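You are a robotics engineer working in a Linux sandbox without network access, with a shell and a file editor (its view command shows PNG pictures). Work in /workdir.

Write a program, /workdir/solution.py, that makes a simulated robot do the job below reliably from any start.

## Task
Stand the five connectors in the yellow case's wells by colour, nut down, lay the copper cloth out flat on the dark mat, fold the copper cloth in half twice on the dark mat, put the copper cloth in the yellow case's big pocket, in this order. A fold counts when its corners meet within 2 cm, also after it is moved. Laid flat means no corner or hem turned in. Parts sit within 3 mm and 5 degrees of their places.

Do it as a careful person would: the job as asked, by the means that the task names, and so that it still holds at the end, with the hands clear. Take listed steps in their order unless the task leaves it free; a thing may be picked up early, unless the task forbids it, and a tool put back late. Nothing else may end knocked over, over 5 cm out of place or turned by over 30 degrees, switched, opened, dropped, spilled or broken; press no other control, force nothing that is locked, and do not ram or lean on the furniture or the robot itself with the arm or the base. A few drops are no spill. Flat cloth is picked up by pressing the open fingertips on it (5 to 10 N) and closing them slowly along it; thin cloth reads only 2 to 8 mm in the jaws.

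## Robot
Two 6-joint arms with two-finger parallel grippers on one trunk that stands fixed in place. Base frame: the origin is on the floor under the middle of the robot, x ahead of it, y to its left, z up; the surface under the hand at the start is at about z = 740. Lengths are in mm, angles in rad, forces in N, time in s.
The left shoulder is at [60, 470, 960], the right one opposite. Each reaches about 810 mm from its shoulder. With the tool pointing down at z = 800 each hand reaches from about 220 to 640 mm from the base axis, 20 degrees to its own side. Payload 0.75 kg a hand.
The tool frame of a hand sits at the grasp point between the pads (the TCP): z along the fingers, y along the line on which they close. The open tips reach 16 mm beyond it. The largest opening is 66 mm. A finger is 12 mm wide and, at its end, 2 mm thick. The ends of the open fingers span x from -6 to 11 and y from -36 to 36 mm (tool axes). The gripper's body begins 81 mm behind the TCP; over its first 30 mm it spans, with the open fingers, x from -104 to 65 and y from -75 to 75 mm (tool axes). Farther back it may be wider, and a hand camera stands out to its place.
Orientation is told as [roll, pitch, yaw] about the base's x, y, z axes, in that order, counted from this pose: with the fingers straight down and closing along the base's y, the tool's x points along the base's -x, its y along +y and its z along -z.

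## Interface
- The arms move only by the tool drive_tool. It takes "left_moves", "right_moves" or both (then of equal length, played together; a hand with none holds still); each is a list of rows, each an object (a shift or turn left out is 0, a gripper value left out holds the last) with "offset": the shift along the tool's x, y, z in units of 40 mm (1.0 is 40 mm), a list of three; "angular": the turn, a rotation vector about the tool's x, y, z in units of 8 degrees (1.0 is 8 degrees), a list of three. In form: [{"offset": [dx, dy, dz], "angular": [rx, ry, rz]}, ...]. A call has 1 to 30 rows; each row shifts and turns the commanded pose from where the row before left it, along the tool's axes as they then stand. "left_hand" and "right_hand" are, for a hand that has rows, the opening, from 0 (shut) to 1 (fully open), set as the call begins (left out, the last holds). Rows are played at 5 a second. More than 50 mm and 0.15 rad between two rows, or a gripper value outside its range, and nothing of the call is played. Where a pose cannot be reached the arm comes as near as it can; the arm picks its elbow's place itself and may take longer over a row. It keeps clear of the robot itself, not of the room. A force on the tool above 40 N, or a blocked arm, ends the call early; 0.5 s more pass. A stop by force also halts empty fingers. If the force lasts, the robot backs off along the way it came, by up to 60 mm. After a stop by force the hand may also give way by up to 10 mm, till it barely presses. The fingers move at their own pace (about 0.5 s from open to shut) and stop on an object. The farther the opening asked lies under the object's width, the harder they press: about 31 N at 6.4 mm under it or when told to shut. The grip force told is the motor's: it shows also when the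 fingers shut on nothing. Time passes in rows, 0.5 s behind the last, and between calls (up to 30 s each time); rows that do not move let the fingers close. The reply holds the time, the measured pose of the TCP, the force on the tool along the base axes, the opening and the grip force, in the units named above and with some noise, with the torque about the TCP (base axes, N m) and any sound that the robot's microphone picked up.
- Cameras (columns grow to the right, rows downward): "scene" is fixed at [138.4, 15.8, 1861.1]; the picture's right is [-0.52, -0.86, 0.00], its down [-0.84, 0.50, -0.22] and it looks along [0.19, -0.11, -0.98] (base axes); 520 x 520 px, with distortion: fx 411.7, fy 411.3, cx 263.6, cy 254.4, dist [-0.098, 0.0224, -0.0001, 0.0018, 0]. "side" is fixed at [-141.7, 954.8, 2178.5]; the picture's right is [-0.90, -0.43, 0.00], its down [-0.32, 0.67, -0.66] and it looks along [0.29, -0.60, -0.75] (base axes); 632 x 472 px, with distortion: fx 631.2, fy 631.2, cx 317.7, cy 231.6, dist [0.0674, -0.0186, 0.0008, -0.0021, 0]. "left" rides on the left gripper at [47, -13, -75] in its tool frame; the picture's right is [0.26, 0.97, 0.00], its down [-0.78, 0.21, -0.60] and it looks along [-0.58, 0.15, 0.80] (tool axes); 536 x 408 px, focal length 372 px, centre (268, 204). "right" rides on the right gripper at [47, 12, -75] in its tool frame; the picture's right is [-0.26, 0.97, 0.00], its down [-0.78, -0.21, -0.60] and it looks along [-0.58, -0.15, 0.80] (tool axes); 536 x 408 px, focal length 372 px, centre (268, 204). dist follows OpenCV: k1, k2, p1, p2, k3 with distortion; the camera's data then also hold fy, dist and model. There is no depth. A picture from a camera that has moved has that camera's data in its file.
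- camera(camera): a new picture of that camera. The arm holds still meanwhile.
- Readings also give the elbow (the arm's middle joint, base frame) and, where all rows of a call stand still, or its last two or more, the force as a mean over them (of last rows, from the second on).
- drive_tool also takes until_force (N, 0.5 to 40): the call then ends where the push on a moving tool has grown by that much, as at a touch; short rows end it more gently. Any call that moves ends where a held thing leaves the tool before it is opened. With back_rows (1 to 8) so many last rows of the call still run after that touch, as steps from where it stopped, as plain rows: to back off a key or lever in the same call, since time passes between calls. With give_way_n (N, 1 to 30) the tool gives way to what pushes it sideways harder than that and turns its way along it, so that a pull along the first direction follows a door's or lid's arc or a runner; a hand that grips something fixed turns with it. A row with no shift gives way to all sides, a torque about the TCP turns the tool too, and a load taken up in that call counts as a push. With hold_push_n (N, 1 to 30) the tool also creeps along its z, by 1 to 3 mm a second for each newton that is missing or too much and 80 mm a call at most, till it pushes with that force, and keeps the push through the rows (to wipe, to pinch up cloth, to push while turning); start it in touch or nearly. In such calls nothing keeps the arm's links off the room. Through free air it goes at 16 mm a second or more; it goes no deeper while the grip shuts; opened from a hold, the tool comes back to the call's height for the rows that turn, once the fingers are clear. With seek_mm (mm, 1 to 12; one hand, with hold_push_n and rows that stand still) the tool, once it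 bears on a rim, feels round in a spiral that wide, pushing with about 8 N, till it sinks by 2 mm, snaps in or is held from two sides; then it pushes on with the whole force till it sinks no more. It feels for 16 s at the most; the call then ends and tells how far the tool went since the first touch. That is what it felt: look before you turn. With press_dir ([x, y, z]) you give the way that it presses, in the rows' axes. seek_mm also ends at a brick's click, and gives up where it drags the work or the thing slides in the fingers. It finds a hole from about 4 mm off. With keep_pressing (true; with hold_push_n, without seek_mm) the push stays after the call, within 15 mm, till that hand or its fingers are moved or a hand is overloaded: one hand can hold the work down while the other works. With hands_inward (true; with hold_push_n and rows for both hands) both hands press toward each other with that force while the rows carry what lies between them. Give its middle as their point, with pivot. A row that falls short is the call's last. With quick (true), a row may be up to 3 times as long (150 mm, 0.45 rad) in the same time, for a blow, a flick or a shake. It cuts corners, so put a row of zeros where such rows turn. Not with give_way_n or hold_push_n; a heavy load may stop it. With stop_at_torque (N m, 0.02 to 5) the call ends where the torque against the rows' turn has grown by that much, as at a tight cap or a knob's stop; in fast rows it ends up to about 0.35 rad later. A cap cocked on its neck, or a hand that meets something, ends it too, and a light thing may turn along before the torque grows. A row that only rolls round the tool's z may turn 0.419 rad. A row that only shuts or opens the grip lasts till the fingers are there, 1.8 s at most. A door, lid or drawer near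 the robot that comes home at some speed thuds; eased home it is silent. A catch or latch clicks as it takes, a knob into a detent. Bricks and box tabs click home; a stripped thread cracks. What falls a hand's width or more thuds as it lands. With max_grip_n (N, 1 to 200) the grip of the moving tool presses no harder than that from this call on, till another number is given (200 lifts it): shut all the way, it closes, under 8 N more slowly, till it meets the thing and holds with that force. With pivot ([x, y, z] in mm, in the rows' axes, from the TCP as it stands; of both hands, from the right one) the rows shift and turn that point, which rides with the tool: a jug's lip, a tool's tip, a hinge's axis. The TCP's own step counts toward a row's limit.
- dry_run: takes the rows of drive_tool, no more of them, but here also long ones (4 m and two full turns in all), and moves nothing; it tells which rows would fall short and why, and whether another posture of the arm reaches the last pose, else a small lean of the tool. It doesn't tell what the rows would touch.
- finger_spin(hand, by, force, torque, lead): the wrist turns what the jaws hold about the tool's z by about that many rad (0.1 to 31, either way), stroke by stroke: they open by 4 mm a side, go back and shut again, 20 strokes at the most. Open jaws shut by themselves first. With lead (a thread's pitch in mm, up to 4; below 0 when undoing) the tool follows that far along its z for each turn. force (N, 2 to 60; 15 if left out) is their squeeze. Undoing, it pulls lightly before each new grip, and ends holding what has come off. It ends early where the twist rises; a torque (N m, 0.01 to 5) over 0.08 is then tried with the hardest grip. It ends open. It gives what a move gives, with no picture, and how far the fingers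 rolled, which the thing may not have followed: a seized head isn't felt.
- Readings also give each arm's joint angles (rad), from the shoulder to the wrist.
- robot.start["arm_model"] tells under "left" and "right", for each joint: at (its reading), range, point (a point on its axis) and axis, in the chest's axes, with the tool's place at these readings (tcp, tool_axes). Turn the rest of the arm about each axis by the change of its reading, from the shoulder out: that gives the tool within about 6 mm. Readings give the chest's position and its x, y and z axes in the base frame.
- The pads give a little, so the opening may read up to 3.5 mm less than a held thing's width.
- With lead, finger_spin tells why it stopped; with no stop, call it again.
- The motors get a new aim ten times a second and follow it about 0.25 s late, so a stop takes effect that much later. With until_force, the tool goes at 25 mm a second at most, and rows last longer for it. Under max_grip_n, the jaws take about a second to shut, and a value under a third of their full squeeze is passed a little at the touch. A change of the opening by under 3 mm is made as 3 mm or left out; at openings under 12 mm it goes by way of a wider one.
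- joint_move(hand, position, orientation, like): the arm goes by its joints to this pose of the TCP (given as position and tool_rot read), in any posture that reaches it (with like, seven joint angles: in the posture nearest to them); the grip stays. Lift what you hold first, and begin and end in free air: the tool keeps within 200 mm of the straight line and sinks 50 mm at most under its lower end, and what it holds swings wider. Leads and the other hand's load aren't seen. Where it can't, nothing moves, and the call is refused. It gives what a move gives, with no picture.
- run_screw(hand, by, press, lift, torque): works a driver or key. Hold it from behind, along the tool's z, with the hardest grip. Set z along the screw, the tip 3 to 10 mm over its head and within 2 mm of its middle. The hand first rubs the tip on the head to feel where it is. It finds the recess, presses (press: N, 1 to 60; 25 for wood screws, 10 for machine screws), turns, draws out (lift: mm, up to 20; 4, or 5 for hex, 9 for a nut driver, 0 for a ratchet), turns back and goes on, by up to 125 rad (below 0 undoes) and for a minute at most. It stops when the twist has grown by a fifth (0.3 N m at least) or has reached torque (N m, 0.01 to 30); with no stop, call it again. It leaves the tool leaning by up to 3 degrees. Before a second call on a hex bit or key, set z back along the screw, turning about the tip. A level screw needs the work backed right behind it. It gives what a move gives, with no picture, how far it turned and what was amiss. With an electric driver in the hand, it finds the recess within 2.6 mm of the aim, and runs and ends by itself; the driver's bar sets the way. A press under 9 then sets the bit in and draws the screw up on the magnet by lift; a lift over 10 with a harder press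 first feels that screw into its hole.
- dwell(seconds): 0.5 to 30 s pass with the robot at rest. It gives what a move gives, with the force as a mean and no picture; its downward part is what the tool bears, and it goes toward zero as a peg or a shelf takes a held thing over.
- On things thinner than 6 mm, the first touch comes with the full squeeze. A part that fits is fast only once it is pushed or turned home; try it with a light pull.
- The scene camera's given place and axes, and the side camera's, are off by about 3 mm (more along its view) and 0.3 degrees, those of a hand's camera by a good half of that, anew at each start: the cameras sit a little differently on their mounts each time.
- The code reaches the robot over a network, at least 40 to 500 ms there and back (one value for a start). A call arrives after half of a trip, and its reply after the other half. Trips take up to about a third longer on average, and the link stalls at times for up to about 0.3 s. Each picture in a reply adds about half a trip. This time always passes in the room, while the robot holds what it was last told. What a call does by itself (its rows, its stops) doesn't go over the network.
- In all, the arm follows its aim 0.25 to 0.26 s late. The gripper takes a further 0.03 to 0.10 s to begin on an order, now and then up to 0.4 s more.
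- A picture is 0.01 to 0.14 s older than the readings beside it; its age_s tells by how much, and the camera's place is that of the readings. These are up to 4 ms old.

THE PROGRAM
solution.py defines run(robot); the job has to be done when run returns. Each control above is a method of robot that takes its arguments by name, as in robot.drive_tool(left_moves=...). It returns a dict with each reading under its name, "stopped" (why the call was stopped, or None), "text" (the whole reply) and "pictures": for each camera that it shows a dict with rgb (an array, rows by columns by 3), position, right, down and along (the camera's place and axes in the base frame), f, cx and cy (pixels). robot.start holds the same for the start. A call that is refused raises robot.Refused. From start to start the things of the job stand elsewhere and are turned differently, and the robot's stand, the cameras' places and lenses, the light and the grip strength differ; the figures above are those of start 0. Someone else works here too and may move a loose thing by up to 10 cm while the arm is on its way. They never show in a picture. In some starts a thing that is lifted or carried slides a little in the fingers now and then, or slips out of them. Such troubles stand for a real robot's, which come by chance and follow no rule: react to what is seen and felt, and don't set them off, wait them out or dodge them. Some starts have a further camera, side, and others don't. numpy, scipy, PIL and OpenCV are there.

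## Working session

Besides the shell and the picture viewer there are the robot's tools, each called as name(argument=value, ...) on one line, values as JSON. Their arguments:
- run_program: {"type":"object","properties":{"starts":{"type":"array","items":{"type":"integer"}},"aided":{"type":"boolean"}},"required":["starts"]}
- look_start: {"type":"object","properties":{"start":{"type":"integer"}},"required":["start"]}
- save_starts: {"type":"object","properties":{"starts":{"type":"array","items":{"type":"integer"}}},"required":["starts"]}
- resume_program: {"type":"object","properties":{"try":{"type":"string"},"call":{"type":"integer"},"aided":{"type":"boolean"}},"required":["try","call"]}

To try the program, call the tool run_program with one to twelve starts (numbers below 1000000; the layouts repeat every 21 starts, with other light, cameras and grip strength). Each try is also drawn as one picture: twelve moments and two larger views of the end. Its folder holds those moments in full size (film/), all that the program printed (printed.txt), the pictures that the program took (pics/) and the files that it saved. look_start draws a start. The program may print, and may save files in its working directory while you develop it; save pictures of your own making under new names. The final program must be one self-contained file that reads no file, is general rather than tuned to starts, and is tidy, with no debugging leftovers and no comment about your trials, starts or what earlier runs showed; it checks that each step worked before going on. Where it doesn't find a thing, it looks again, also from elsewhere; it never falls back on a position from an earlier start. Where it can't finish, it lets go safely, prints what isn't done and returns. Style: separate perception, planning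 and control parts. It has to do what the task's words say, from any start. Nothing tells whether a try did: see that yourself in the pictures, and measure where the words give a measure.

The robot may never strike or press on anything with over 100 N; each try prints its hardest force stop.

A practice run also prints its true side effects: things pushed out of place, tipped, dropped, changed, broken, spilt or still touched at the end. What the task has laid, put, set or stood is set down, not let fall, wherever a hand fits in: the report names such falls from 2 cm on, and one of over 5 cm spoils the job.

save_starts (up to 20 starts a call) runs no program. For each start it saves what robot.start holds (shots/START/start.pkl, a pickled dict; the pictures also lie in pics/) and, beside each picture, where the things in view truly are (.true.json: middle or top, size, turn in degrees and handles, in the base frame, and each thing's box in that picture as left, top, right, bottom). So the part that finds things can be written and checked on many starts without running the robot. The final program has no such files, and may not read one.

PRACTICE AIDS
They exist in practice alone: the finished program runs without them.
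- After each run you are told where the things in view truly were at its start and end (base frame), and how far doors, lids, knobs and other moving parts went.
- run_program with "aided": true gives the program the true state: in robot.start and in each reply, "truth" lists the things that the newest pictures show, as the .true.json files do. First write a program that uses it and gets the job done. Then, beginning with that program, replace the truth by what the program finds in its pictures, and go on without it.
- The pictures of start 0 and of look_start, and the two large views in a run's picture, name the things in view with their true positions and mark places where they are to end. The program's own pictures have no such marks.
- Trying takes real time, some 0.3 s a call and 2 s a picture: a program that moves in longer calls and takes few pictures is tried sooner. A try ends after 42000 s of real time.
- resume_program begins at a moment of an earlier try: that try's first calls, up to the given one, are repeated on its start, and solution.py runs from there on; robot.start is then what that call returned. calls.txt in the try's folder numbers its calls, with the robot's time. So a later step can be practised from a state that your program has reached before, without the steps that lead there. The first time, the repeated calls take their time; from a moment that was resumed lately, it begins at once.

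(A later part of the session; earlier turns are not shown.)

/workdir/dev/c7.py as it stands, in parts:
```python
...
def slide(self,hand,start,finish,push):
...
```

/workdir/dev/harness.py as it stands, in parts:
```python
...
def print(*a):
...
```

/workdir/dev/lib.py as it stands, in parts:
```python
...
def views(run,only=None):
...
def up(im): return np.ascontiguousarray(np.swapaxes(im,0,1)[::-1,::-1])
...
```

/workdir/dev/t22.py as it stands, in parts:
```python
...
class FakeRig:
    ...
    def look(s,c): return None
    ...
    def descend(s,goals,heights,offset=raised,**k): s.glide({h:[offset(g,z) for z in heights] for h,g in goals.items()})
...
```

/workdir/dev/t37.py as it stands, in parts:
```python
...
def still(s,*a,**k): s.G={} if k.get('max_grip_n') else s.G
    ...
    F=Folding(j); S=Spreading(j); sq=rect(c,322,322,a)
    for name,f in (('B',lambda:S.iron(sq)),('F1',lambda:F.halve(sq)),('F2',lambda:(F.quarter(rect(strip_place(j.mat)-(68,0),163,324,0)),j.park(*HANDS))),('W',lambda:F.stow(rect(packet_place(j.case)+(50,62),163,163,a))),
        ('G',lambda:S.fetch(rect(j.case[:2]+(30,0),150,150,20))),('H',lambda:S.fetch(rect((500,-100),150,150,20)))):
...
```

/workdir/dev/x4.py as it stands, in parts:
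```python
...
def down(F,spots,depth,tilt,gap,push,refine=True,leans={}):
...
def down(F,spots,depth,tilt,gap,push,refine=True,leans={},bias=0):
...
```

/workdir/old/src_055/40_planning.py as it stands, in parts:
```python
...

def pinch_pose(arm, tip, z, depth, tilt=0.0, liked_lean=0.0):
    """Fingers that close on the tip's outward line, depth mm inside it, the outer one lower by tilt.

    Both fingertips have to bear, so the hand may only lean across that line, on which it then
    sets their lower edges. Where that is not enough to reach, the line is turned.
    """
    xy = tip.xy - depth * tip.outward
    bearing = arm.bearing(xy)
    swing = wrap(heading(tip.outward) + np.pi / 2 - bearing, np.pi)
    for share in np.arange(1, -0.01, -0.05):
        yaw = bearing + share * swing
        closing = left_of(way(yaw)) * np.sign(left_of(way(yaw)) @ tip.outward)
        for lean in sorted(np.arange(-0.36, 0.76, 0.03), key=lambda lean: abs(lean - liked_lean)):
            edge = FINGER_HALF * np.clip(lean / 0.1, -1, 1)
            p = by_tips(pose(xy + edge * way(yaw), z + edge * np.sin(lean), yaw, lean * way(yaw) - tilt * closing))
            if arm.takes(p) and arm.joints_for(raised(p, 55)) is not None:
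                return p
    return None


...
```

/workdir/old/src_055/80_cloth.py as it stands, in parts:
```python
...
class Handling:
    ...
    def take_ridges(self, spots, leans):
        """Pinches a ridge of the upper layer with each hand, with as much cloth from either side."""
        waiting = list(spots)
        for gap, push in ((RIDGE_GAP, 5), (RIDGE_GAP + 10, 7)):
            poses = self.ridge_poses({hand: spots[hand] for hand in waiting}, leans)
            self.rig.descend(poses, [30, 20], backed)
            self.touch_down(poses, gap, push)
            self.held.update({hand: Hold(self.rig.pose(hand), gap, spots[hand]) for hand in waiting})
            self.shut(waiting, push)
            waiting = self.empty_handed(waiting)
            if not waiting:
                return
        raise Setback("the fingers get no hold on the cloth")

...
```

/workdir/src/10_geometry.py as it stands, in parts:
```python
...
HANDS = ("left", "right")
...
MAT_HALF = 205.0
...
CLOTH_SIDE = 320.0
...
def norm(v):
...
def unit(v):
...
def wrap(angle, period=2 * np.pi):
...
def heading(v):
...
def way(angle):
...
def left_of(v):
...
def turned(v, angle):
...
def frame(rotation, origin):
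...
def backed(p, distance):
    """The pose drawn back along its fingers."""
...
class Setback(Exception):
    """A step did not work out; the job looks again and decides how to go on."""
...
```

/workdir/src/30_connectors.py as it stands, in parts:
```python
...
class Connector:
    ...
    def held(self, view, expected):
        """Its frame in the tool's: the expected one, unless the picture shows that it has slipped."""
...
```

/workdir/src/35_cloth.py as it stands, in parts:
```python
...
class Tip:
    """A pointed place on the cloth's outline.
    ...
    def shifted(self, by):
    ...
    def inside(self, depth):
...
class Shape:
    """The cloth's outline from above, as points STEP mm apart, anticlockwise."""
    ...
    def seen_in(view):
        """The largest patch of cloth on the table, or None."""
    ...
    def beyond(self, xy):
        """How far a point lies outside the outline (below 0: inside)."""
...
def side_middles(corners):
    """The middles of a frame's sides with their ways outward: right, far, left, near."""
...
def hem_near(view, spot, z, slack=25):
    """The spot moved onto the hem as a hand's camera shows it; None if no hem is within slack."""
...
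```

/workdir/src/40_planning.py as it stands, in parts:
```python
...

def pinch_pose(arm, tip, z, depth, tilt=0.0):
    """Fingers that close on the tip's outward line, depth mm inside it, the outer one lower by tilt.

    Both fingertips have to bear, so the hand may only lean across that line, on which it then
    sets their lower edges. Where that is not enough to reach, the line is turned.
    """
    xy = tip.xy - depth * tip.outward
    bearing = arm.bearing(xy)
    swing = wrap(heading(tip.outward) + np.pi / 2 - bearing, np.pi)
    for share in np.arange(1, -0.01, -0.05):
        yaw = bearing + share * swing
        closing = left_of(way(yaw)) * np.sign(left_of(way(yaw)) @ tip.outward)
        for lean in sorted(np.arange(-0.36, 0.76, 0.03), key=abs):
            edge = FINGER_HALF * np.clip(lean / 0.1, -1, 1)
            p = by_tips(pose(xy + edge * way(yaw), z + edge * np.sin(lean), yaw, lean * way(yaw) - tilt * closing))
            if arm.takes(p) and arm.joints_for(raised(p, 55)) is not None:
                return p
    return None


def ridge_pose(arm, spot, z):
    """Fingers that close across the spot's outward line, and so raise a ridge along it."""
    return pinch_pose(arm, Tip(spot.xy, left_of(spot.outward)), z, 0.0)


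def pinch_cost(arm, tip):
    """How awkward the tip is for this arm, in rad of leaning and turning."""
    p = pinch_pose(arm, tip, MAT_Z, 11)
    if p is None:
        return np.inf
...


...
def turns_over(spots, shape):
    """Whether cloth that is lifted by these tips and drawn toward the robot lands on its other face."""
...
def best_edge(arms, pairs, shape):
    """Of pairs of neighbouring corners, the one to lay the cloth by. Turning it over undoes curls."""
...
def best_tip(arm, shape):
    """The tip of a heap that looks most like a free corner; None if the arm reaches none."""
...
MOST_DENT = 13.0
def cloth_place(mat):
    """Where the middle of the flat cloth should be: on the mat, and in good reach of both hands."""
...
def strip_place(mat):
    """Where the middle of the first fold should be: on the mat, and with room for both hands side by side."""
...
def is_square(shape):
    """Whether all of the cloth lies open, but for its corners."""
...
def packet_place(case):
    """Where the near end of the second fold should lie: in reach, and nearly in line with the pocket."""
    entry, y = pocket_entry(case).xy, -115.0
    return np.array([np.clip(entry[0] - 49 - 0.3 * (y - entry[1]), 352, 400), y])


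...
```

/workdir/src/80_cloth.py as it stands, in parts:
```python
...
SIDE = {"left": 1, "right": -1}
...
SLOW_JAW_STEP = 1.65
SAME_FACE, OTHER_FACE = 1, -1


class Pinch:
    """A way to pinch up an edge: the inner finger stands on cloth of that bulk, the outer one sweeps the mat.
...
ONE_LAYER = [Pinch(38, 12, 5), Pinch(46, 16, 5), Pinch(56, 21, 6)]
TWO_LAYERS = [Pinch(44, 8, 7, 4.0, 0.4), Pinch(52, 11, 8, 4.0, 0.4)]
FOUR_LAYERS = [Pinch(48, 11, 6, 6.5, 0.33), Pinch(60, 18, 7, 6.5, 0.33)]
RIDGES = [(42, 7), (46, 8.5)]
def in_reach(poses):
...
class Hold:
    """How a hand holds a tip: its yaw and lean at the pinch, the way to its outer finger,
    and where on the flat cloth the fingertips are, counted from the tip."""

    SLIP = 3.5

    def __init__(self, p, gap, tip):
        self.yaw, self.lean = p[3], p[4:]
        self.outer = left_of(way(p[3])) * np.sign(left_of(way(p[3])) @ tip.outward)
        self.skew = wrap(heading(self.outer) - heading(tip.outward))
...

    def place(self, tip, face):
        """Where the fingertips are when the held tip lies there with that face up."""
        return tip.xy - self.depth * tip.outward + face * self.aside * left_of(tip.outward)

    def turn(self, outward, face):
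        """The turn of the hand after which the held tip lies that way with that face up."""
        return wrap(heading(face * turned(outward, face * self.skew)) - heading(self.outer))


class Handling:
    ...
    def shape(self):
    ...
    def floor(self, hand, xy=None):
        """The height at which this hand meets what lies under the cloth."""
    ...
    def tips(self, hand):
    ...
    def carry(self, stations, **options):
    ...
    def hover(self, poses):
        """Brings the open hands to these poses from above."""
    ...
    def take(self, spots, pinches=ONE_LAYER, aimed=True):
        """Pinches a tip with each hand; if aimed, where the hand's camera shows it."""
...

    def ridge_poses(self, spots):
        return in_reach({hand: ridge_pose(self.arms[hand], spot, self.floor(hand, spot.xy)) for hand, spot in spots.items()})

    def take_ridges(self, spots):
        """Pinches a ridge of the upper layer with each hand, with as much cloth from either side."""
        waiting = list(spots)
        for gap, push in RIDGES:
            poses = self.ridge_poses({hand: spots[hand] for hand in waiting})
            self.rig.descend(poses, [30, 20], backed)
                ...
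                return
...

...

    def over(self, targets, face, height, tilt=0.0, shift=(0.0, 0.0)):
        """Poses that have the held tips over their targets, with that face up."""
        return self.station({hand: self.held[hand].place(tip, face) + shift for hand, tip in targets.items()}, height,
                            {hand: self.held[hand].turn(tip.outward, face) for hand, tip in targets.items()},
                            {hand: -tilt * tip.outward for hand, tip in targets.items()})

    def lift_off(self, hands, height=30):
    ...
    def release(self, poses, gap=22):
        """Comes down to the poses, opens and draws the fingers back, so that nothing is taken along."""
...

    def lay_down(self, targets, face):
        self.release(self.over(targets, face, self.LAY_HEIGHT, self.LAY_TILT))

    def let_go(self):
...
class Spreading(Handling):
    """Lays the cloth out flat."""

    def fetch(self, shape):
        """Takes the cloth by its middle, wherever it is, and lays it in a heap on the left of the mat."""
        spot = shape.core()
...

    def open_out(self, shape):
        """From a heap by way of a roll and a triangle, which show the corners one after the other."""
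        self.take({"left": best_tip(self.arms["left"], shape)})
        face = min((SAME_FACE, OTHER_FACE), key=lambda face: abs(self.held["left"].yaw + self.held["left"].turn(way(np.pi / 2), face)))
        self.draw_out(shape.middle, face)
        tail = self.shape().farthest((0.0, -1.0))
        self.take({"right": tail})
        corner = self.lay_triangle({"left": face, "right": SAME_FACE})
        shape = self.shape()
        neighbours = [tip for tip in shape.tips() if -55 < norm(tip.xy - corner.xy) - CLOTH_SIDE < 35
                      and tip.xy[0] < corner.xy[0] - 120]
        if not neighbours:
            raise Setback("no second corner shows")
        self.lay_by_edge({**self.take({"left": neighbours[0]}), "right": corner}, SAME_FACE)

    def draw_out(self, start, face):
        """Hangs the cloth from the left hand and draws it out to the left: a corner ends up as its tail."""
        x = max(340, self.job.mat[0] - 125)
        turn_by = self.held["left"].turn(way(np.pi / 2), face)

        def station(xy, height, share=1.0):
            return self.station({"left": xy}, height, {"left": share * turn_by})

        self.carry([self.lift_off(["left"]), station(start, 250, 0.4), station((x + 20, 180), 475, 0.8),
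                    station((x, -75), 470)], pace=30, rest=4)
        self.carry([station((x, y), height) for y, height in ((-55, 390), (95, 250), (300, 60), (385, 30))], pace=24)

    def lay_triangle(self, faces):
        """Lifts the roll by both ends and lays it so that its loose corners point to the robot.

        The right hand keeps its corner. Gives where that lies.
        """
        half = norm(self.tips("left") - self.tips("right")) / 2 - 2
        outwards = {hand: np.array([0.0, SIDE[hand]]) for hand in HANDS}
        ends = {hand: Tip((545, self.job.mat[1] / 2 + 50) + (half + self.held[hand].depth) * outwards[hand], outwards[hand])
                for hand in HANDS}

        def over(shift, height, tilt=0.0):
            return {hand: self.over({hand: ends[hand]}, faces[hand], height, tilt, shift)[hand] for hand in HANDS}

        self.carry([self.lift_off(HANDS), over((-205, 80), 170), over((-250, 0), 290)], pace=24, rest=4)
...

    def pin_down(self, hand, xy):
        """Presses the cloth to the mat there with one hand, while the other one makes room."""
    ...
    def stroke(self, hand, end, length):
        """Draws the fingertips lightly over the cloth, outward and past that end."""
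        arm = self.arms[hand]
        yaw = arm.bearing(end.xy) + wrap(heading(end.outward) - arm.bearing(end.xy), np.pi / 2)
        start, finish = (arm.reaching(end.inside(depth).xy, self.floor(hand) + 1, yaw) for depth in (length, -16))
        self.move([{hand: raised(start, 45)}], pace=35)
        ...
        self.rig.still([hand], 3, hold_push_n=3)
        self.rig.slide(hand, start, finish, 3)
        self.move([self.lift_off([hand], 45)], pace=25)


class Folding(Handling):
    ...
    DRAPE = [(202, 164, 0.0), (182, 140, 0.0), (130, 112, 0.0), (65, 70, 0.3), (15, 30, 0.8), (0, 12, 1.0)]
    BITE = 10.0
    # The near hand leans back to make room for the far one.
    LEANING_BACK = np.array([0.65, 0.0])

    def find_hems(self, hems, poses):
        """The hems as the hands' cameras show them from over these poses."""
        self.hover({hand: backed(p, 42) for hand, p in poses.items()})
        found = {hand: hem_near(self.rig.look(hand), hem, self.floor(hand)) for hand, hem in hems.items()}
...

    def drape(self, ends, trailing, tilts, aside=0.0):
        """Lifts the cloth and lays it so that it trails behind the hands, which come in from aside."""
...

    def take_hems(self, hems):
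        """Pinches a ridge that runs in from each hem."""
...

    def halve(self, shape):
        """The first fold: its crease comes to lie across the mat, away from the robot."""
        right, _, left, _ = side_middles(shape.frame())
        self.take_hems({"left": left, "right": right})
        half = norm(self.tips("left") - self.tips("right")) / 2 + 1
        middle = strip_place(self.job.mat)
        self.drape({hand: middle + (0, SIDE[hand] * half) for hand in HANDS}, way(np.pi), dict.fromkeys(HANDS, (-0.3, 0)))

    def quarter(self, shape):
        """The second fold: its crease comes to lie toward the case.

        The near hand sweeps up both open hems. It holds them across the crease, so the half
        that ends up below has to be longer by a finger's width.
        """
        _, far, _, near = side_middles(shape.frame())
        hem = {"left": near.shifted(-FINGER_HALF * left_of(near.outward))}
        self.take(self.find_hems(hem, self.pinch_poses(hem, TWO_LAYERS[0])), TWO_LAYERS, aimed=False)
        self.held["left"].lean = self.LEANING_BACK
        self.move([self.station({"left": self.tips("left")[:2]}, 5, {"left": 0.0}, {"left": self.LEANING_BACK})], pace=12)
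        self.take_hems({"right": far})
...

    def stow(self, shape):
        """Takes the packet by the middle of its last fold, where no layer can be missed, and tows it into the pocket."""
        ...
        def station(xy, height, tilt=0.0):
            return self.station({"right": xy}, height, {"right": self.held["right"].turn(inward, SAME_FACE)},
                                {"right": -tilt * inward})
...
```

```bash
cd /workdir/dev; cat > t46.py <<'E'
from lib import *
rows=[]
for r in sorted(glob.glob('/workdir/runs/05[56]_*')):
    r=r.split('/')[-1]
    def flat(d):
        t=[t for t in d['truth'] or [] if t['name']=='copper cloth']
        return d['camera']=='scene' and t and t[0]['lies_open']>.9
    for v in views(r,flat):
        t=[t for t in v.info['truth'] if t['name']=='copper cloth'][0]; c=np.array(t['own_corners'],float)
        s=Shape.seen_in(v)
        if s is None or not is_square(s): continue
        F=s.frame(); m=F.mean(0)
        for q,f in enumerate(F):
            k=np.argmin(norm(c[:,:2]-f)); g=f-3.5*unit(f-m)
            rows.append((int(r[-2:]),v.call,q,k%2,s.beyond(f),(g-c[k,:2])@unit(f-m),(g-c[k,:2])@left_of(unit(f-m)),c[k,2]-743))
R=np.array(rows); pickle.dump(R,open('r46.pkl','wb'))
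for q in range(4):
  print('corner',q)
  for lo,hi in ((-9,3),(3,5),(5,7),(7,9),(9,11),(11,13),(13,16),(16,20),(20,99)):
    k=(R[:,2]==q)&(R[:,4]>lo)&(R[:,4]<=hi)
    if k.any(): print('  ',lo,hi,k.sum(),' '.join('%s%d/%d'%('*'*int(x[3]),x[5],x[7]) for x in R[k][np.argsort(-R[k][:,5])][:14]))
E
python3 t46.py
```

```text
corner 0
   -9 3 28 3/11 2/7 *1/7 1/0 *0/7 0/0 *-1/9 *-1/5 *-1/5 *-2/11 *-2/0 -3/0 -4/1 -4/3
   3 5 12 3/0 2/0 *2/15 2/0 1/0 *0/0 0/14 0/0 0/0 *0/11 -1/0 -5/2
   5 7 3 *4/0 1/10 0/9
   7 9 17 6/16 5/15 *5/14 *4/4 4/18 *4/14 *4/0 *3/0 3/0 2/0 *0/2 0/4 0/10 0/10
   9 11 5 *7/0 6/12 *3/9 1/13 0/30
   11 13 10 17/28 *16/8 *15/8 14/22 *13/11 5/20 *4/14 3/15 3/15 -1/30
   13 16 11 *18/10 *18/11 *16/11 *11/9 *9/10 *9/13 *8/0 *7/3 *6/9 *6/2 *5/6
   16 20 5 *25/0 *24/0 *23/13 *19/12 *5/3
   20 99 3 *25/16 *21/0 *19/12
corner 1
   -9 3 18 *1/10 -2/0 -2/0 -2/5 -2/0 -3/0 -3/0 -4/0 *-4/1 *-6/0 *-7/1 -7/0 -7/5 *-8/0
   3 5 8 0/1 0/5 0/5 0/0 *-1/0 -1/2 -2/0 -2/0
   5 7 21 6/5 5/0 5/0 4/0 3/0 *3/0 2/0 *2/0 *2/0 *2/15 1/0 1/0 1/6 1/0
   7 9 20 *15/0 *14/21 *11/11 *10/12 *8/0 8/8 *8/10 *6/0 5/0 5/0 4/0 4/0 *4/0 3/0
   9 11 7 *16/0 *6/0 *5/0 3/0 *3/0 *3/0 *3/0
   11 13 1 *10/3
   13 16 3 *28/0 *14/12 *11/1
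   16 20 13 *31/0 *25/0 *24/0 *24/0 *24/0 *23/0 *22/19 *21/0 *19/16 *14/8 *14/7 *13/20 *11/0
   20 99 3 *31/0 *23/13 *22/8
corner 2
   -9 3 5 *6/9 0/6 0/5 -2/0 -6/0
   3 5 19 *7/12 *6/9 *6/9 2/0 1/0 0/0 0/0 0/0 *0/5 0/9 -1/0 -3/9 *-3/0 *-3/0
   5 7 21 13/0 *7/11 *4/6 2/4 1/10 0/3 0/0 *0/0 0/0 *0/0 0/0 0/6 *0/0 -1/0
   7 9 23 14/0 *5/11 4/0 4/0 *3/0 2/8 2/5 *2/0 *2/0 2/5 1/6 *1/0 1/0 *1/0
   9 11 12 *16/13 *8/15 *7/11 6/0 6/0 6/0 *5/0 5/0 *2/0 *2/0 *0/0 -1/0
   11 13 5 *18/0 *17/12 *10/7 *9/0 *4/0
   13 16 6 *20/0 *20/12 *18/17 *17/17 *6/0 *1/0
   16 20 2 11/0 *10/0
   20 99 1 *16/9
corner 3
   -9 3 12 0/27 -1/0 -2/21 -3/12 -4/1 -5/6 -5/2 -5/13 -5/3 -5/1 -6/13 -6/13
   3 5 6 0/0 0/3 *0/15 -2/2 -3/3 -3/9
   5 7 12 4/13 3/0 *1/11 0/7 0/10 0/0 -1/0 -1/0 -2/2 -2/2 -4/0 -5/6
   7 9 15 5/22 5/12 *3/13 *3/11 *2/0 2/12 *2/0 1/14 1/9 0/0 0/5 *0/4 0/0 *-1/10
   9 11 15 *14/12 *13/11 *11/10 8/0 *8/0 *7/0 6/14 6/3 5/12 *5/0 *3/12 2/8 *0/8 0/0
   11 13 14 *14/9 *13/9 *13/10 *11/0 *10/0 *10/1 *8/0 *8/0 *8/0 *8/0 *7/0 3/0 3/1 *2/10
   13 16 10 *19/9 *18/14 *15/11 *12/9 *12/2 *11/4 *10/0 *10/15 *6/11 4/0
   16 20 5 *19/16 *17/14 *14/10 *11/3 *11/0
   20 99 5 *39/30 *30/19 *18/12 *17/15 *16/5
```

```bash
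cd /workdir; cp -r src old/src_056; python3 - <<'E'
import re
p='/workdir/src/80_cloth.py'; s=open(p).read()
def rep(a,b):
    global s
    assert s.count(a)==1,(s.count(a),a); s=s.replace(a,b)
rep('TWO_LAYERS = [Pinch(44, 8, 7, 4.0, 0.4), Pinch(52, 11, 8, 4.0, 0.4)]\n','')
rep('''    """How a hand holds a tip: its yaw and lean at the pinch, the way to its outer finger,
    and where on the flat cloth the fingertips are, counted from the tip."""
''','''    """How a hand holds a tip: its yaw and lean at the pinch, the way to its outer finger, where on
    the flat cloth the fingertips are, counted from the tip, and which face is to come up."""
''')
rep('''        self.yaw, self.lean = p[3], p[4:]
''','''        self.yaw, self.lean, self.face = p[3], p[4:], SAME_FACE
''')
rep('''    def place(self, tip, face):
        """Where the fingertips are when the held tip lies there with that face up."""
        return tip.xy - self.depth * tip.outward + face * self.aside * left_of(tip.outward)

    def turn(self, outward, face):
        """The turn of the hand after which the held tip lies that way with that face up."""
        return wrap(heading(face * turned(outward, face * self.skew)) - heading(self.outer))
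''','''    def place(self, tip):
        """Where the fingertips are when the held tip lies there."""
        return tip.xy - self.depth * tip.outward + self.face * self.aside * left_of(tip.outward)

    def turn(self, outward):
        """The turn of the hand after which the held tip lies that way."""
        return wrap(heading(self.face * turned(outward, self.face * self.skew)) - heading(self.outer))
''')
rep('''    def ridge_poses(self, spots):
        return in_reach({hand: ridge_pose(self.arms[hand], spot, self.floor(hand, spot.xy)) for hand, spot in spots.items()})

    def take_ridges(self, spots):
''','''    def ridge_poses(self, spots, leans=UPRIGHT):
        return in_reach({hand: ridge_pose(self.arms[hand], spot, self.floor(hand, spot.xy), leans[hand])
                         for hand, spot in spots.items()})

    def take_ridges(self, spots, leans=UPRIGHT):
''')
rep('poses = self.ridge_poses({hand: spots[hand] for hand in waiting})','poses = self.ridge_poses({hand: spots[hand] for hand in waiting}, leans)')
rep('''SAME_FACE, OTHER_FACE = 1, -1
''','''SAME_FACE, OTHER_FACE = 1, -1
UPRIGHT = dict.fromkeys(HANDS, 0.0)
''')
rep('''    def over(self, targets, face, height, tilt=0.0, shift=(0.0, 0.0)):
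        """Poses that have the held tips over their targets, with that face up."""
        return self.station({hand: self.held[hand].place(tip, face) + shift for hand, tip in targets.items()}, height,
                            {hand: self.held[hand].turn(tip.outward, face) for hand, tip in targets.items()},
''','''    def over(self, targets, height, tilt=0.0, shift=(0.0, 0.0)):
        """Poses that have the held tips over their targets."""
        return self.station({hand: self.held[hand].place(tip) + shift for hand, tip in targets.items()}, height,
                            {hand: self.held[hand].turn(tip.outward) for hand, tip in targets.items()},
''')
rep('''    def lay_down(self, targets, face):
        self.release(self.over(targets, face, self.LAY_HEIGHT, self.LAY_TILT))
''','''    def lay_down(self, targets):
        self.release(self.over(targets, self.LAY_HEIGHT, self.LAY_TILT))
''')
a=s.index('    def open_out(self'); b=s.index('    def pin_down(self')
s=s[:a]+'''    def open_out(self, shape):
        """From a heap by way of a roll and a triangle, which show the corners one after the other."""
        self.take({"left": best_tip(self.arms["left"], shape)})
        self.draw_out(shape.middle)
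        self.take({"right": self.shape().farthest((0.0, -1.0))})
        corner = self.lay_triangle()
        neighbours = [tip for tip in self.shape().tips()
                      if -55 < norm(tip.xy - corner.xy) - CLOTH_SIDE < 35 and tip.xy[0] < corner.xy[0] - 120]
        if not neighbours:
            raise Setback("no second corner shows")
        self.take({"right": neighbours[0]})
        self.lay_by_edge()

    def draw_out(self, start):
        """Hangs the cloth from the left hand and draws it out to the left: a corner ends up as its tail."""
        x, hold, leftward = max(340, self.job.mat[0] - 125), self.held["left"], way(np.pi / 2)
        yaw_as_it_lay, hold.face = hold.yaw + hold.turn(leftward), OTHER_FACE
        if abs(yaw_as_it_lay) < abs(hold.yaw + hold.turn(leftward)):
            hold.face = SAME_FACE

        def station(xy, height, share=1.0):
            return self.station({"left": xy}, height, {"left": share * hold.turn(leftward)})

        self.carry([self.lift_off(["left"]), station(start, 250, 0.4), station((x + 20, 180), 475, 0.8),
                    station((x, -75), 470)], pace=30, rest=4)
        self.carry([station((x, y), height) for y, height in ((-55, 390), (95, 250), (300, 60), (385, 30))], pace=24)

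    def lay_triangle(self):
        """Lifts the roll by both ends and lays it so that its loose corners point to the robot.

        The left hand keeps its corner. Gives where that lies.
        """
        half = norm(self.tips("left") - self.tips("right")) / 2 - 2
        middle = np.array([545, self.job.mat[1] / 2 + 40])
        ends = {hand: Tip(middle, (0, SIDE[hand])).inside(-half - self.held[hand].depth) for hand in HANDS}

        def over(shift, height, tilt=0.0):
            return self.over(ends, height, tilt, shift)

        self.carry([self.lift_off(HANDS), over((-205, 90), 170), over((-250, 10), 290)], pace=24, rest=4)
        self.carry([over((-235, 0), 215), over((-45, 0), 50, 0.3), over((0, 0), 26, 0.5)], pace=20)
        self.lay_down({"right": ends["right"]})
        return ends["left"]

    def lay_again(self, shape):
        corners = shape.corners()
        spots = self.take(best_edge(self.arms, zip(corners, corners[1:] + corners[:1]), shape))
        for hold in self.held.values():
            hold.face = OTHER_FACE if turns_over(spots, shape) else SAME_FACE
        self.lay_by_edge()

    def lay_by_edge(self):
        """Hangs the cloth from two neighbouring corners and lays it toward the robot, its far hem dragging."""
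        middle = cloth_place(self.job.mat)
        targets = {hand: Tip(middle + (-CLOTH_SIDE / 2, SIDE[hand] * CLOTH_SIDE / 2), (-1, SIDE[hand])) for hand in HANDS}

        def over(run, height, tilt=0.0):
            return self.over(targets, height, tilt, (run, 0))

        start, first = self.lift_off(HANDS), over(200, 300)
        half_way = {hand: (start[hand] + first[hand]) / 2 for hand in HANDS}
        self.carry([start, half_way, first, over(300, 345)], pace=25, rest=2)
        self.carry([over(run, height) for run, height in ((240, 270), (150, 215), (40, 215), (10, 345))], pace=28)
        farthest = min(370, self.job.mat[0] + MAT_HALF - targets["left"].xy[0] - 18)
        self.carry([over(farthest, 340)], pace=25, rest=4)
        self.carry([over(*step) for step in ((farthest - 35, 285), (235, 262), (130, 190), (32, 80, 0.2), (4, 34, 0.45))], pace=20)
        self.lay_down(targets)

    def iron(self, shape):
        """Strokes flat whatever is turned in or up, and the corner that is to lie on top of the packet."""
        corners = shape.frame()
        dents = [dent.xy + dent.flaw * dent.outward for dent in shape.dents(MOST_DENT)]
        ends = [corners[3], *(xy for xy in corners[:3] if shape.beyond(xy) > 8),
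                *(xy for xy in dents if norm(corners - xy).min() > 45)]
        for hand, other in (HANDS, HANDS[::-1]):
            pin = shape.middle + (0, 72 * SIDE[other])
            own = [end for end in ends if SIDE[hand] * (end[1] - shape.middle[1]) > 0]
            if own:
                self.pin_down(other, pin)
            for end in own:
                self.stroke(hand, Tip(end, end - shape.middle), 34 + max(0.0, shape.beyond(end)))

'''+s[b:]
rep('''        """Draws the fingertips lightly over the cloth, outward and past that end."""''','''        """Draws the fingertips lightly over the cloth, outward to that end, and presses it down."""''')
rep('for depth in (length, -16))','for depth in (length, 5))')
rep('''        self.rig.slide(hand, start, finish, 3)
''','''        self.rig.slide(hand, start, finish, 3)
        self.rig.descend({hand: finish}, [0])
        self.rig.still([hand], self.PRESSING_ROWS, hold_push_n=3)
''')
rep('''    """Lays the cloth out flat."""
''','''    """Lays the cloth out flat."""

    PRESSING_ROWS = 10
''')
rep('''    BITE = 10.0
    # The near hand leans back to make room for the far one.
    LEANING_BACK = np.array([0.65, 0.0])
''','''    BITE = 10.0
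    # A pinch takes one open layer only, so the first fold leaves the lower hem bare by this much.
    BARE_HEM = 6.5
    # On that hem the fingers stand with their outer edges; later they lean on to make room for the far hand.
    ON_BARE_HEM = {"left": 0.33, "right": 0.0}
    LEANING_BACK = np.array([0.55, 0.0])
''')
a=s.index('    def find_hems(self'); b=s.index('    def drape(self')
s=s[:a]+'''    def take_hems(self, hems, bites, leans=UPRIGHT):
        """Pinches a ridge that runs in from each hem, where the hand's camera shows that."""
        self.hover({hand: backed(p, 42) for hand, p in self.ridge_poses(hems, leans).items()})
        found = self.find_hems(hems)
        self.take_ridges({hand: hem.inside(bites[hand]) for hand, hem in found.items()}, leans)

    def find_hems(self, hems):
        found = {hand: hem_near(self.rig.look(hand), hem, self.floor(hand)) for hand, hem in hems.items()}
        if None in found.values():
            raise Setback("a hem is not where it was")
        return found

'''+s[b:]
a=s.index('    def take_hems(self, hems):'); b=s.index('    def stow(self')
s=s[:a]+'''    def halve(self, shape):
        """The first fold: its crease comes to lie across the mat, away from the robot."""
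        right, _, left, near = side_middles(shape.frame())
        shift = self.BARE_HEM / 2 * near.outward
        self.take_hems({"left": left.shifted(shift), "right": right.shifted(shift)}, dict.fromkeys(HANDS, self.BITE))
        half = norm(self.tips("left") - self.tips("right")) / 2 + 1
        middle = strip_place(self.job.mat)
        self.drape({hand: middle + (0, SIDE[hand] * half) for hand in HANDS}, way(np.pi), dict.fromkeys(HANDS, (-0.3, 0)))

    def quarter(self, shape):
        """The second fold: its crease comes to lie toward the case."""
        _, far, _, near = side_middles(shape.frame())
        self.take_hems({"left": near, "right": far}, {"left": 1.5, "right": self.BITE}, self.ON_BARE_HEM)
        self.held["left"].lean = self.LEANING_BACK
        span = norm(self.tips("left") - self.tips("right")) + 1
        end = packet_place(self.job.case)
        self.drape({"left": end, "right": end + (span, 0)}, way(np.pi / 2), {"left": (-0.2, 0), "right": (0, 0.4)}, end[0] - 320)

'''+s[b:]
rep('self.held["right"].turn(inward, SAME_FACE)','self.held["right"].turn(inward)')
open(p,'w').write(s)
p='/workdir/src/40_planning.py'; s=open(p).read()
rep('def pinch_pose(arm, tip, z, depth, tilt=0.0):','def pinch_pose(arm, tip, z, depth, tilt=0.0, liked_lean=0.0):')
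rep('for lean in sorted(np.arange(-0.36, 0.76, 0.03), key=abs):','for lean in sorted(np.arange(-0.36, 0.76, 0.03), key=lambda lean: abs(lean - liked_lean)):')
rep('def ridge_pose(arm, spot, z):','def ridge_pose(arm, spot, z, liked_lean):')
rep('z, 0.0)\n\n\ndef pinch_cost','z, 0.0, liked_lean=liked_lean)\n\n\ndef pinch_cost')
rep('np.clip(entry[0] - 49 - 0.3 * (y - entry[1]), 352, 400)','np.clip(entry[0] - CLOTH_SIDE / 4 - 0.3 * (y - entry[1]), 325, 400)')
open(p,'w').write(s)
E
cd dev; sed -n 1,60p t22.py | cut -c1-220; sed -i 's/packet_place(j.case)+(50,62)/packet_place(j.case)+(78,62)/' t37.py; python3 t37.py F2430-30
```

```text
from lib import *
# dry plan of the cloth steps with a fake rig; hand to hand room, room over the connectors
st=state('046_start5',60)
rd=st['rig']['readings']
SPH=np.array([(0,0,-5,10),(0,0,-50,26),(-3,55,-98,32),(-3,-55,-98,32),(-3,0,-98,36),(-92,0,-112,33),(-55,0,-135,18),(52,0,-85,20),(0,0,-150,35),(0,0,-200,38)],float)
def room(a,b):
    A,B=moved(frame_of(a),SPH[:,:3]),moved(frame_of(b),SPH[:,:3]); D=norm(A[:,None]-B[None])-SPH[:,3][:,None]-SPH[:,3][None]
    return D.min(),np.unravel_index(D.argmin(),D.shape)
def posts_room(p,case):
    A=moved(frame_of(p),SPH[:,:3]); best=999
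    for n,c in CONNECTORS.items():
        w=placed(case,WELLS[n]); best=min(best,(np.hypot(np.maximum(norm(A[:,:2]-w)-c.radius,0),np.maximum(A[:,2]-750-c.length,0))-SPH[:,3]).min())
    return min(best,(A[2:,2]-SPH[2:,3]-742).min())
class FakeRig:
    def __init__(s):
        s.arms={h:Arm(rd['arm_model'][h],np.array(rd['chest position'])) for h in HANDS}; s.P=dict(PARK); s.log=[]; s.q={}
    def pose(s,h): return s.P[h]
    def tool(s,h): return frame_of(s.P[h])
    def gap(s,h): return 2.
    def look(s,c): return None
    def glide(s,paths,**k):
        n=len(next(iter(paths.values())))
        for i in range(n):
            a=dict(s.P); worst=(999,); bad=0; jump=0; pr=999
            for t in np.linspace(0,1,9)[1:]:
                for h in paths:
                    s.P[h]=a[h]+t*(paths[h][i]-a[h]); q=s.arms[h].joints_for(s.P[h],0.0); bad+=q is None; pr=min(pr,posts_room(s.P[h],s.case))
                    if q is not None:
                        if h in s.q: jump=max(jump,np.abs(q-s.q[h]).max())
                        s.q[h]=q
                r=room(s.P['left'],s.P['right']); worst=min(worst,(round(r[0]),tuple(map(int,r[1]))))
            s.log.append((worst,bad,round(jump/DEG),round(pr),{h[0]:((moved(frame_of(s.P[h]),TIP*UP)-(0,0,744)).round().astype(int).tolist(),(s.P[h][3:]/DEG).round().astype(int).tolist()) for h in paths}))
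    def descend(s,goals,heights,offset=raised,**k): s.glide({h:[offset(g,z) for z in heights] for h,g in goals.items()})
    def settle(s,goals,**k): s.glide({h:[g] for h,g in goals.items()})
    def still(s,*a,**k): pass
    def drive(s,rows,**k):
        for h in rows: s.P[h]=s.P[h]+np.r_[frame_of(s.P[h])[:3,1]*np.sign(rows[h][0][4])*17,0,0,0]
import lib; lib.tip_near=lambda v,tip,z,s:tip; lib.tip_in_space=lambda a,b,tip,z,s:tip
def poly(P): P=np.array(P,float); return Shape(np.vstack([np.linspace(a,b,200,endpoint=False) for a,b in zip(P,np.roll(P,-1,0))]))
def rect(c,w,h,a): return poly(placed(np.r_[c,a*DEG],SQUARE*(w/2,h/2)))
for mat,a in (((430,-30),0),((480,-80),3),((480,20),-3)):
    j=Job.__new__(Job); j.rig=FakeRig(); j.mat=np.r_[mat,0.]; j.case=j.rig.case=j.mat+(5,-345,0); j.touch=np.array([2.,2.]); c=cloth_place(j.mat)
    F=Folding(j); S=Spreading(j); sq=rect(c,322,322,a); cs=sq.corners()
    def opening():
        y=mat[1]/2+50; sh=iter([poly([(345,-15),(420,80),(345,400),(270,80)]),poly([(545,y-228),(545,y+228),(319,y)])])
        def shape(): j.park(*(h for h in HANDS if h not in S.held)); return next(sh)
        S.shape=shape; S.open_out(rect((450,280),160,160,10))
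    for name,f in (('F1',lambda:F.fold_once(sq)),('F2',lambda:F.fold_again(rect((c[0]-80,max(c[1],10)),163,324,a))),('W',lambda:F.stow(rect((c[0]-80,max(35,mat[1]+40)-80),163,163,a))),
                   ('T',lambda:F.tow(rect(c-(80,0),163,324,a),60)),('L',lambda:S.lay_again(sq)),('O',opening)):
        j.rig.P=dict(PARK); j.rig.log=[]; j.rig.q={}; F.held={}; S.held={}
        try: f()
        except Setback as e: print('SETBACK',e)
        L=j.rig.log
        if L: print(mat,a,name,'room',min(l[0] for l in L),'bad',sum(l[1] for l in L),'jump',max(l[2] for l in L),'posts',min(l[3] for l in L))
        if name+str(mat[1]) in sys.argv[1:]:
            for l in L: print('    ',str(l).replace(' ',''))
(430, -30) 0 B room (44, (5, 2)) bad 0 jump 28 posts 79
(430, -30) 0 F1 room (52, (5, 5)) bad 0 jump 21 posts 74
(430, -30) 0 F2 room (9, (5, 8)) bad 0 jump 39 posts 60
     ((16,(5,8)),0,39,128,{'l':([307,-20,126],[0,19,0]),'r':([475,-20,126],[0,14,0])})
     ((14,(5,8)),0,2,102,{'l':([312,-20,41],[0,19,0]),'r':([479,-20,42],[0,14,0])})
     ((14,(5,8)),0,0,90,{'l':([317,-20,30],[0,19,0]),'r':([473,-20,30],[0,10,0])})
     ((12,(5,8)),0,0,81,{'l':([321,-20,20],[0,19,0]),'r':([475,-20,20],[0,10,0])})
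     ((9,(5,8)),0,0,74,{'l':([327,-20,13],[0,19,0]),'r':([478,-20,12],[0,10,0])})
     ((9,(5,8)),0,0,65,{'l':([327,-20,4],[0,19,0]),'r':([478,-20,3],[0,10,0])})
     ((9,(5,8)),0,0,60,{'l':([327,-20,-1],[0,19,0]),'r':([478,-20,-2],[0,10,0])})
     ((9,(5,8)),0,0,60,{'l':([327,-20,-1],[0,19,0])})
     ((9,(5,8)),0,0,71,{'r':([478,-20,-2],[0,10,0])})
     ((9,(5,8)),0,0,63,{'l':([327,-20,24],[0,19,0]),'r':([478,-20,23],[0,10,0])})
     ((11,(5,8)),0,3,102,{'l':([327,-20,177],[0,32,0]),'r':([478,-20,177],[0,15,5])})
     ((18,(5,9)),0,5,204,{'l':([320,87,163],[0,32,0]),'r':([473,87,163],[0,27,22])})
     ((18,(5,9)),0,1,180,{'l':([326,67,139],[0,32,0]),'r':([478,67,139],[0,24,18])})
     ((17,(5,9)),0,2,152,{'l':([341,15,111],[0,32,0]),'r':([494,15,111],[0,18,9])})
     ((24,(5,9)),0,3,115,{'l':([341,-50,69],[0,28,0]),'r':([494,-50,69],[0,10,7])})
     ((36,(5,8)),0,4,82,{'l':([341,-100,29],[0,24,-3]),'r':([494,-100,29],[0,10,18])})
     ((41,(5,2)),0,2,74,{'l':([341,-115,23],[0,25,-9]),'r':([494,-115,23],[0,10,23])})
     ((43,(5,2)),0,0,67,{'l':([341,-115,16],[0,25,-9]),'r':([494,-115,16],[0,10,23])})
     ((43,(5,2)),0,0,62,{'l':([341,-115,11],[0,25,-9]),'r':([494,-115,11],[0,10,23])})
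     ((43,(5,2)),0,1,67,{'l':([342,-109,50],[0,25,-9]),'r':([494,-130,48],[0,10,23])})
     ((49,(5,2)),0,0,104,{'l':([342,-109,80],[0,25,-9]),'r':([494,-130,78],[0,10,23])})
     ((50,(5,2)),0,1,139,{'l':([335,-106,146],[0,25,-9]),'r':([492,-137,146],[0,10,23])})
     ((156,(3,2)),0,39,132,{'l':([170,690,260],[34,0,0]),'r':([170,-690,260],[-34,0,0])})
(430, -30) 0 W room (721, (3, 2)) bad 0 jump 21 posts 62
(430, -30) 0 G room (521, (3, 2)) bad 0 jump 14 posts 75
(430, -30) 0 H room (524, (3, 2)) bad 0 jump 35 posts 76
(480, -80) 3 B room (41, (5, 2)) bad 0 jump 23 posts 79
(480, -80) 3 F1 room (52, (5, 5)) bad 0 jump 23 posts 74
(480, -80) 3 F2 room (18, (5, 7)) bad 0 jump 38 posts 58
(480, -80) 3 W room (732, (3, 2)) bad 0 jump 21 posts 62
(480, -80) 3 G room (523, (3, 2)) bad 0 jump 14 posts 74
(480, -80) 3 H room (524, (3, 2)) bad 0 jump 35 posts 76
(480, 20) -3 B room (48, (5, 2)) bad 0 jump 38 posts 60
(480, 20) -3 F1 room (52, (5, 5)) bad 0 jump 22 posts 66
(480, 20) -3 F2 room (3, (5, 9)) bad 0 jump 39 posts 53
(480, 20) -3 W room (739, (3, 2)) bad 0 jump 21 posts 62
(480, 20) -3 G room (521, (3, 2)) bad 0 jump 16 posts 75
(480, 20) -3 H room (524, (3, 2)) bad 0 jump 35 posts 76
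(430, 20) 0 B room (45, (5, 2)) bad 0 jump 37 posts 76
(430, 20) 0 F1 room (52, (5, 5)) bad 0 jump 22 posts 74
(430, 20) 0 F2 room (4, (5, 8)) bad 0 jump 39 posts 60
(430, 20) 0 W room (725, (3, 2)) bad 0 jump 20 posts 62
(430, 20) 0 G room (521, (3, 2)) bad 0 jump 15 posts 75
(430, 20) 0 H room (524, (3, 2)) bad 0 jump 35 posts 76
(480, -30) 0 B room (44, (5, 2)) bad 0 jump 28 posts 71
(480, -30) 0 F1 room (52, (5, 5)) bad 0 jump 21 posts 74
(480, -30) 0 F2 room (9, (5, 8)) bad 0 jump 39 posts 56
(480, -30) 0 W room (736, (3, 2)) bad 0 jump 21 posts 62
(480, -30) 0 G room (522, (3, 2)) bad 0 jump 14 posts 75
(480, -30) 0 H room (524, (3, 2)) bad 0 jump 35 posts 76
(430, -80) 0 B room (43, (5, 2)) bad 0 jump 23 posts 78
(430, -80) 0 F1 room (52, (5, 5)) bad 0 jump 23 posts 74
(430, -80) 0 F2 room (18, (5, 7)) bad 0 jump 41 posts 60
(430, -80) 0 W room (717, (3, 2)) bad 0 jump 21 posts 62
(430, -80) 0 G room (523, (3, 2)) bad 0 jump 15 posts 74
(430, -80) 0 H room (524, (3, 2)) bad 0 jump 35 posts 76
```

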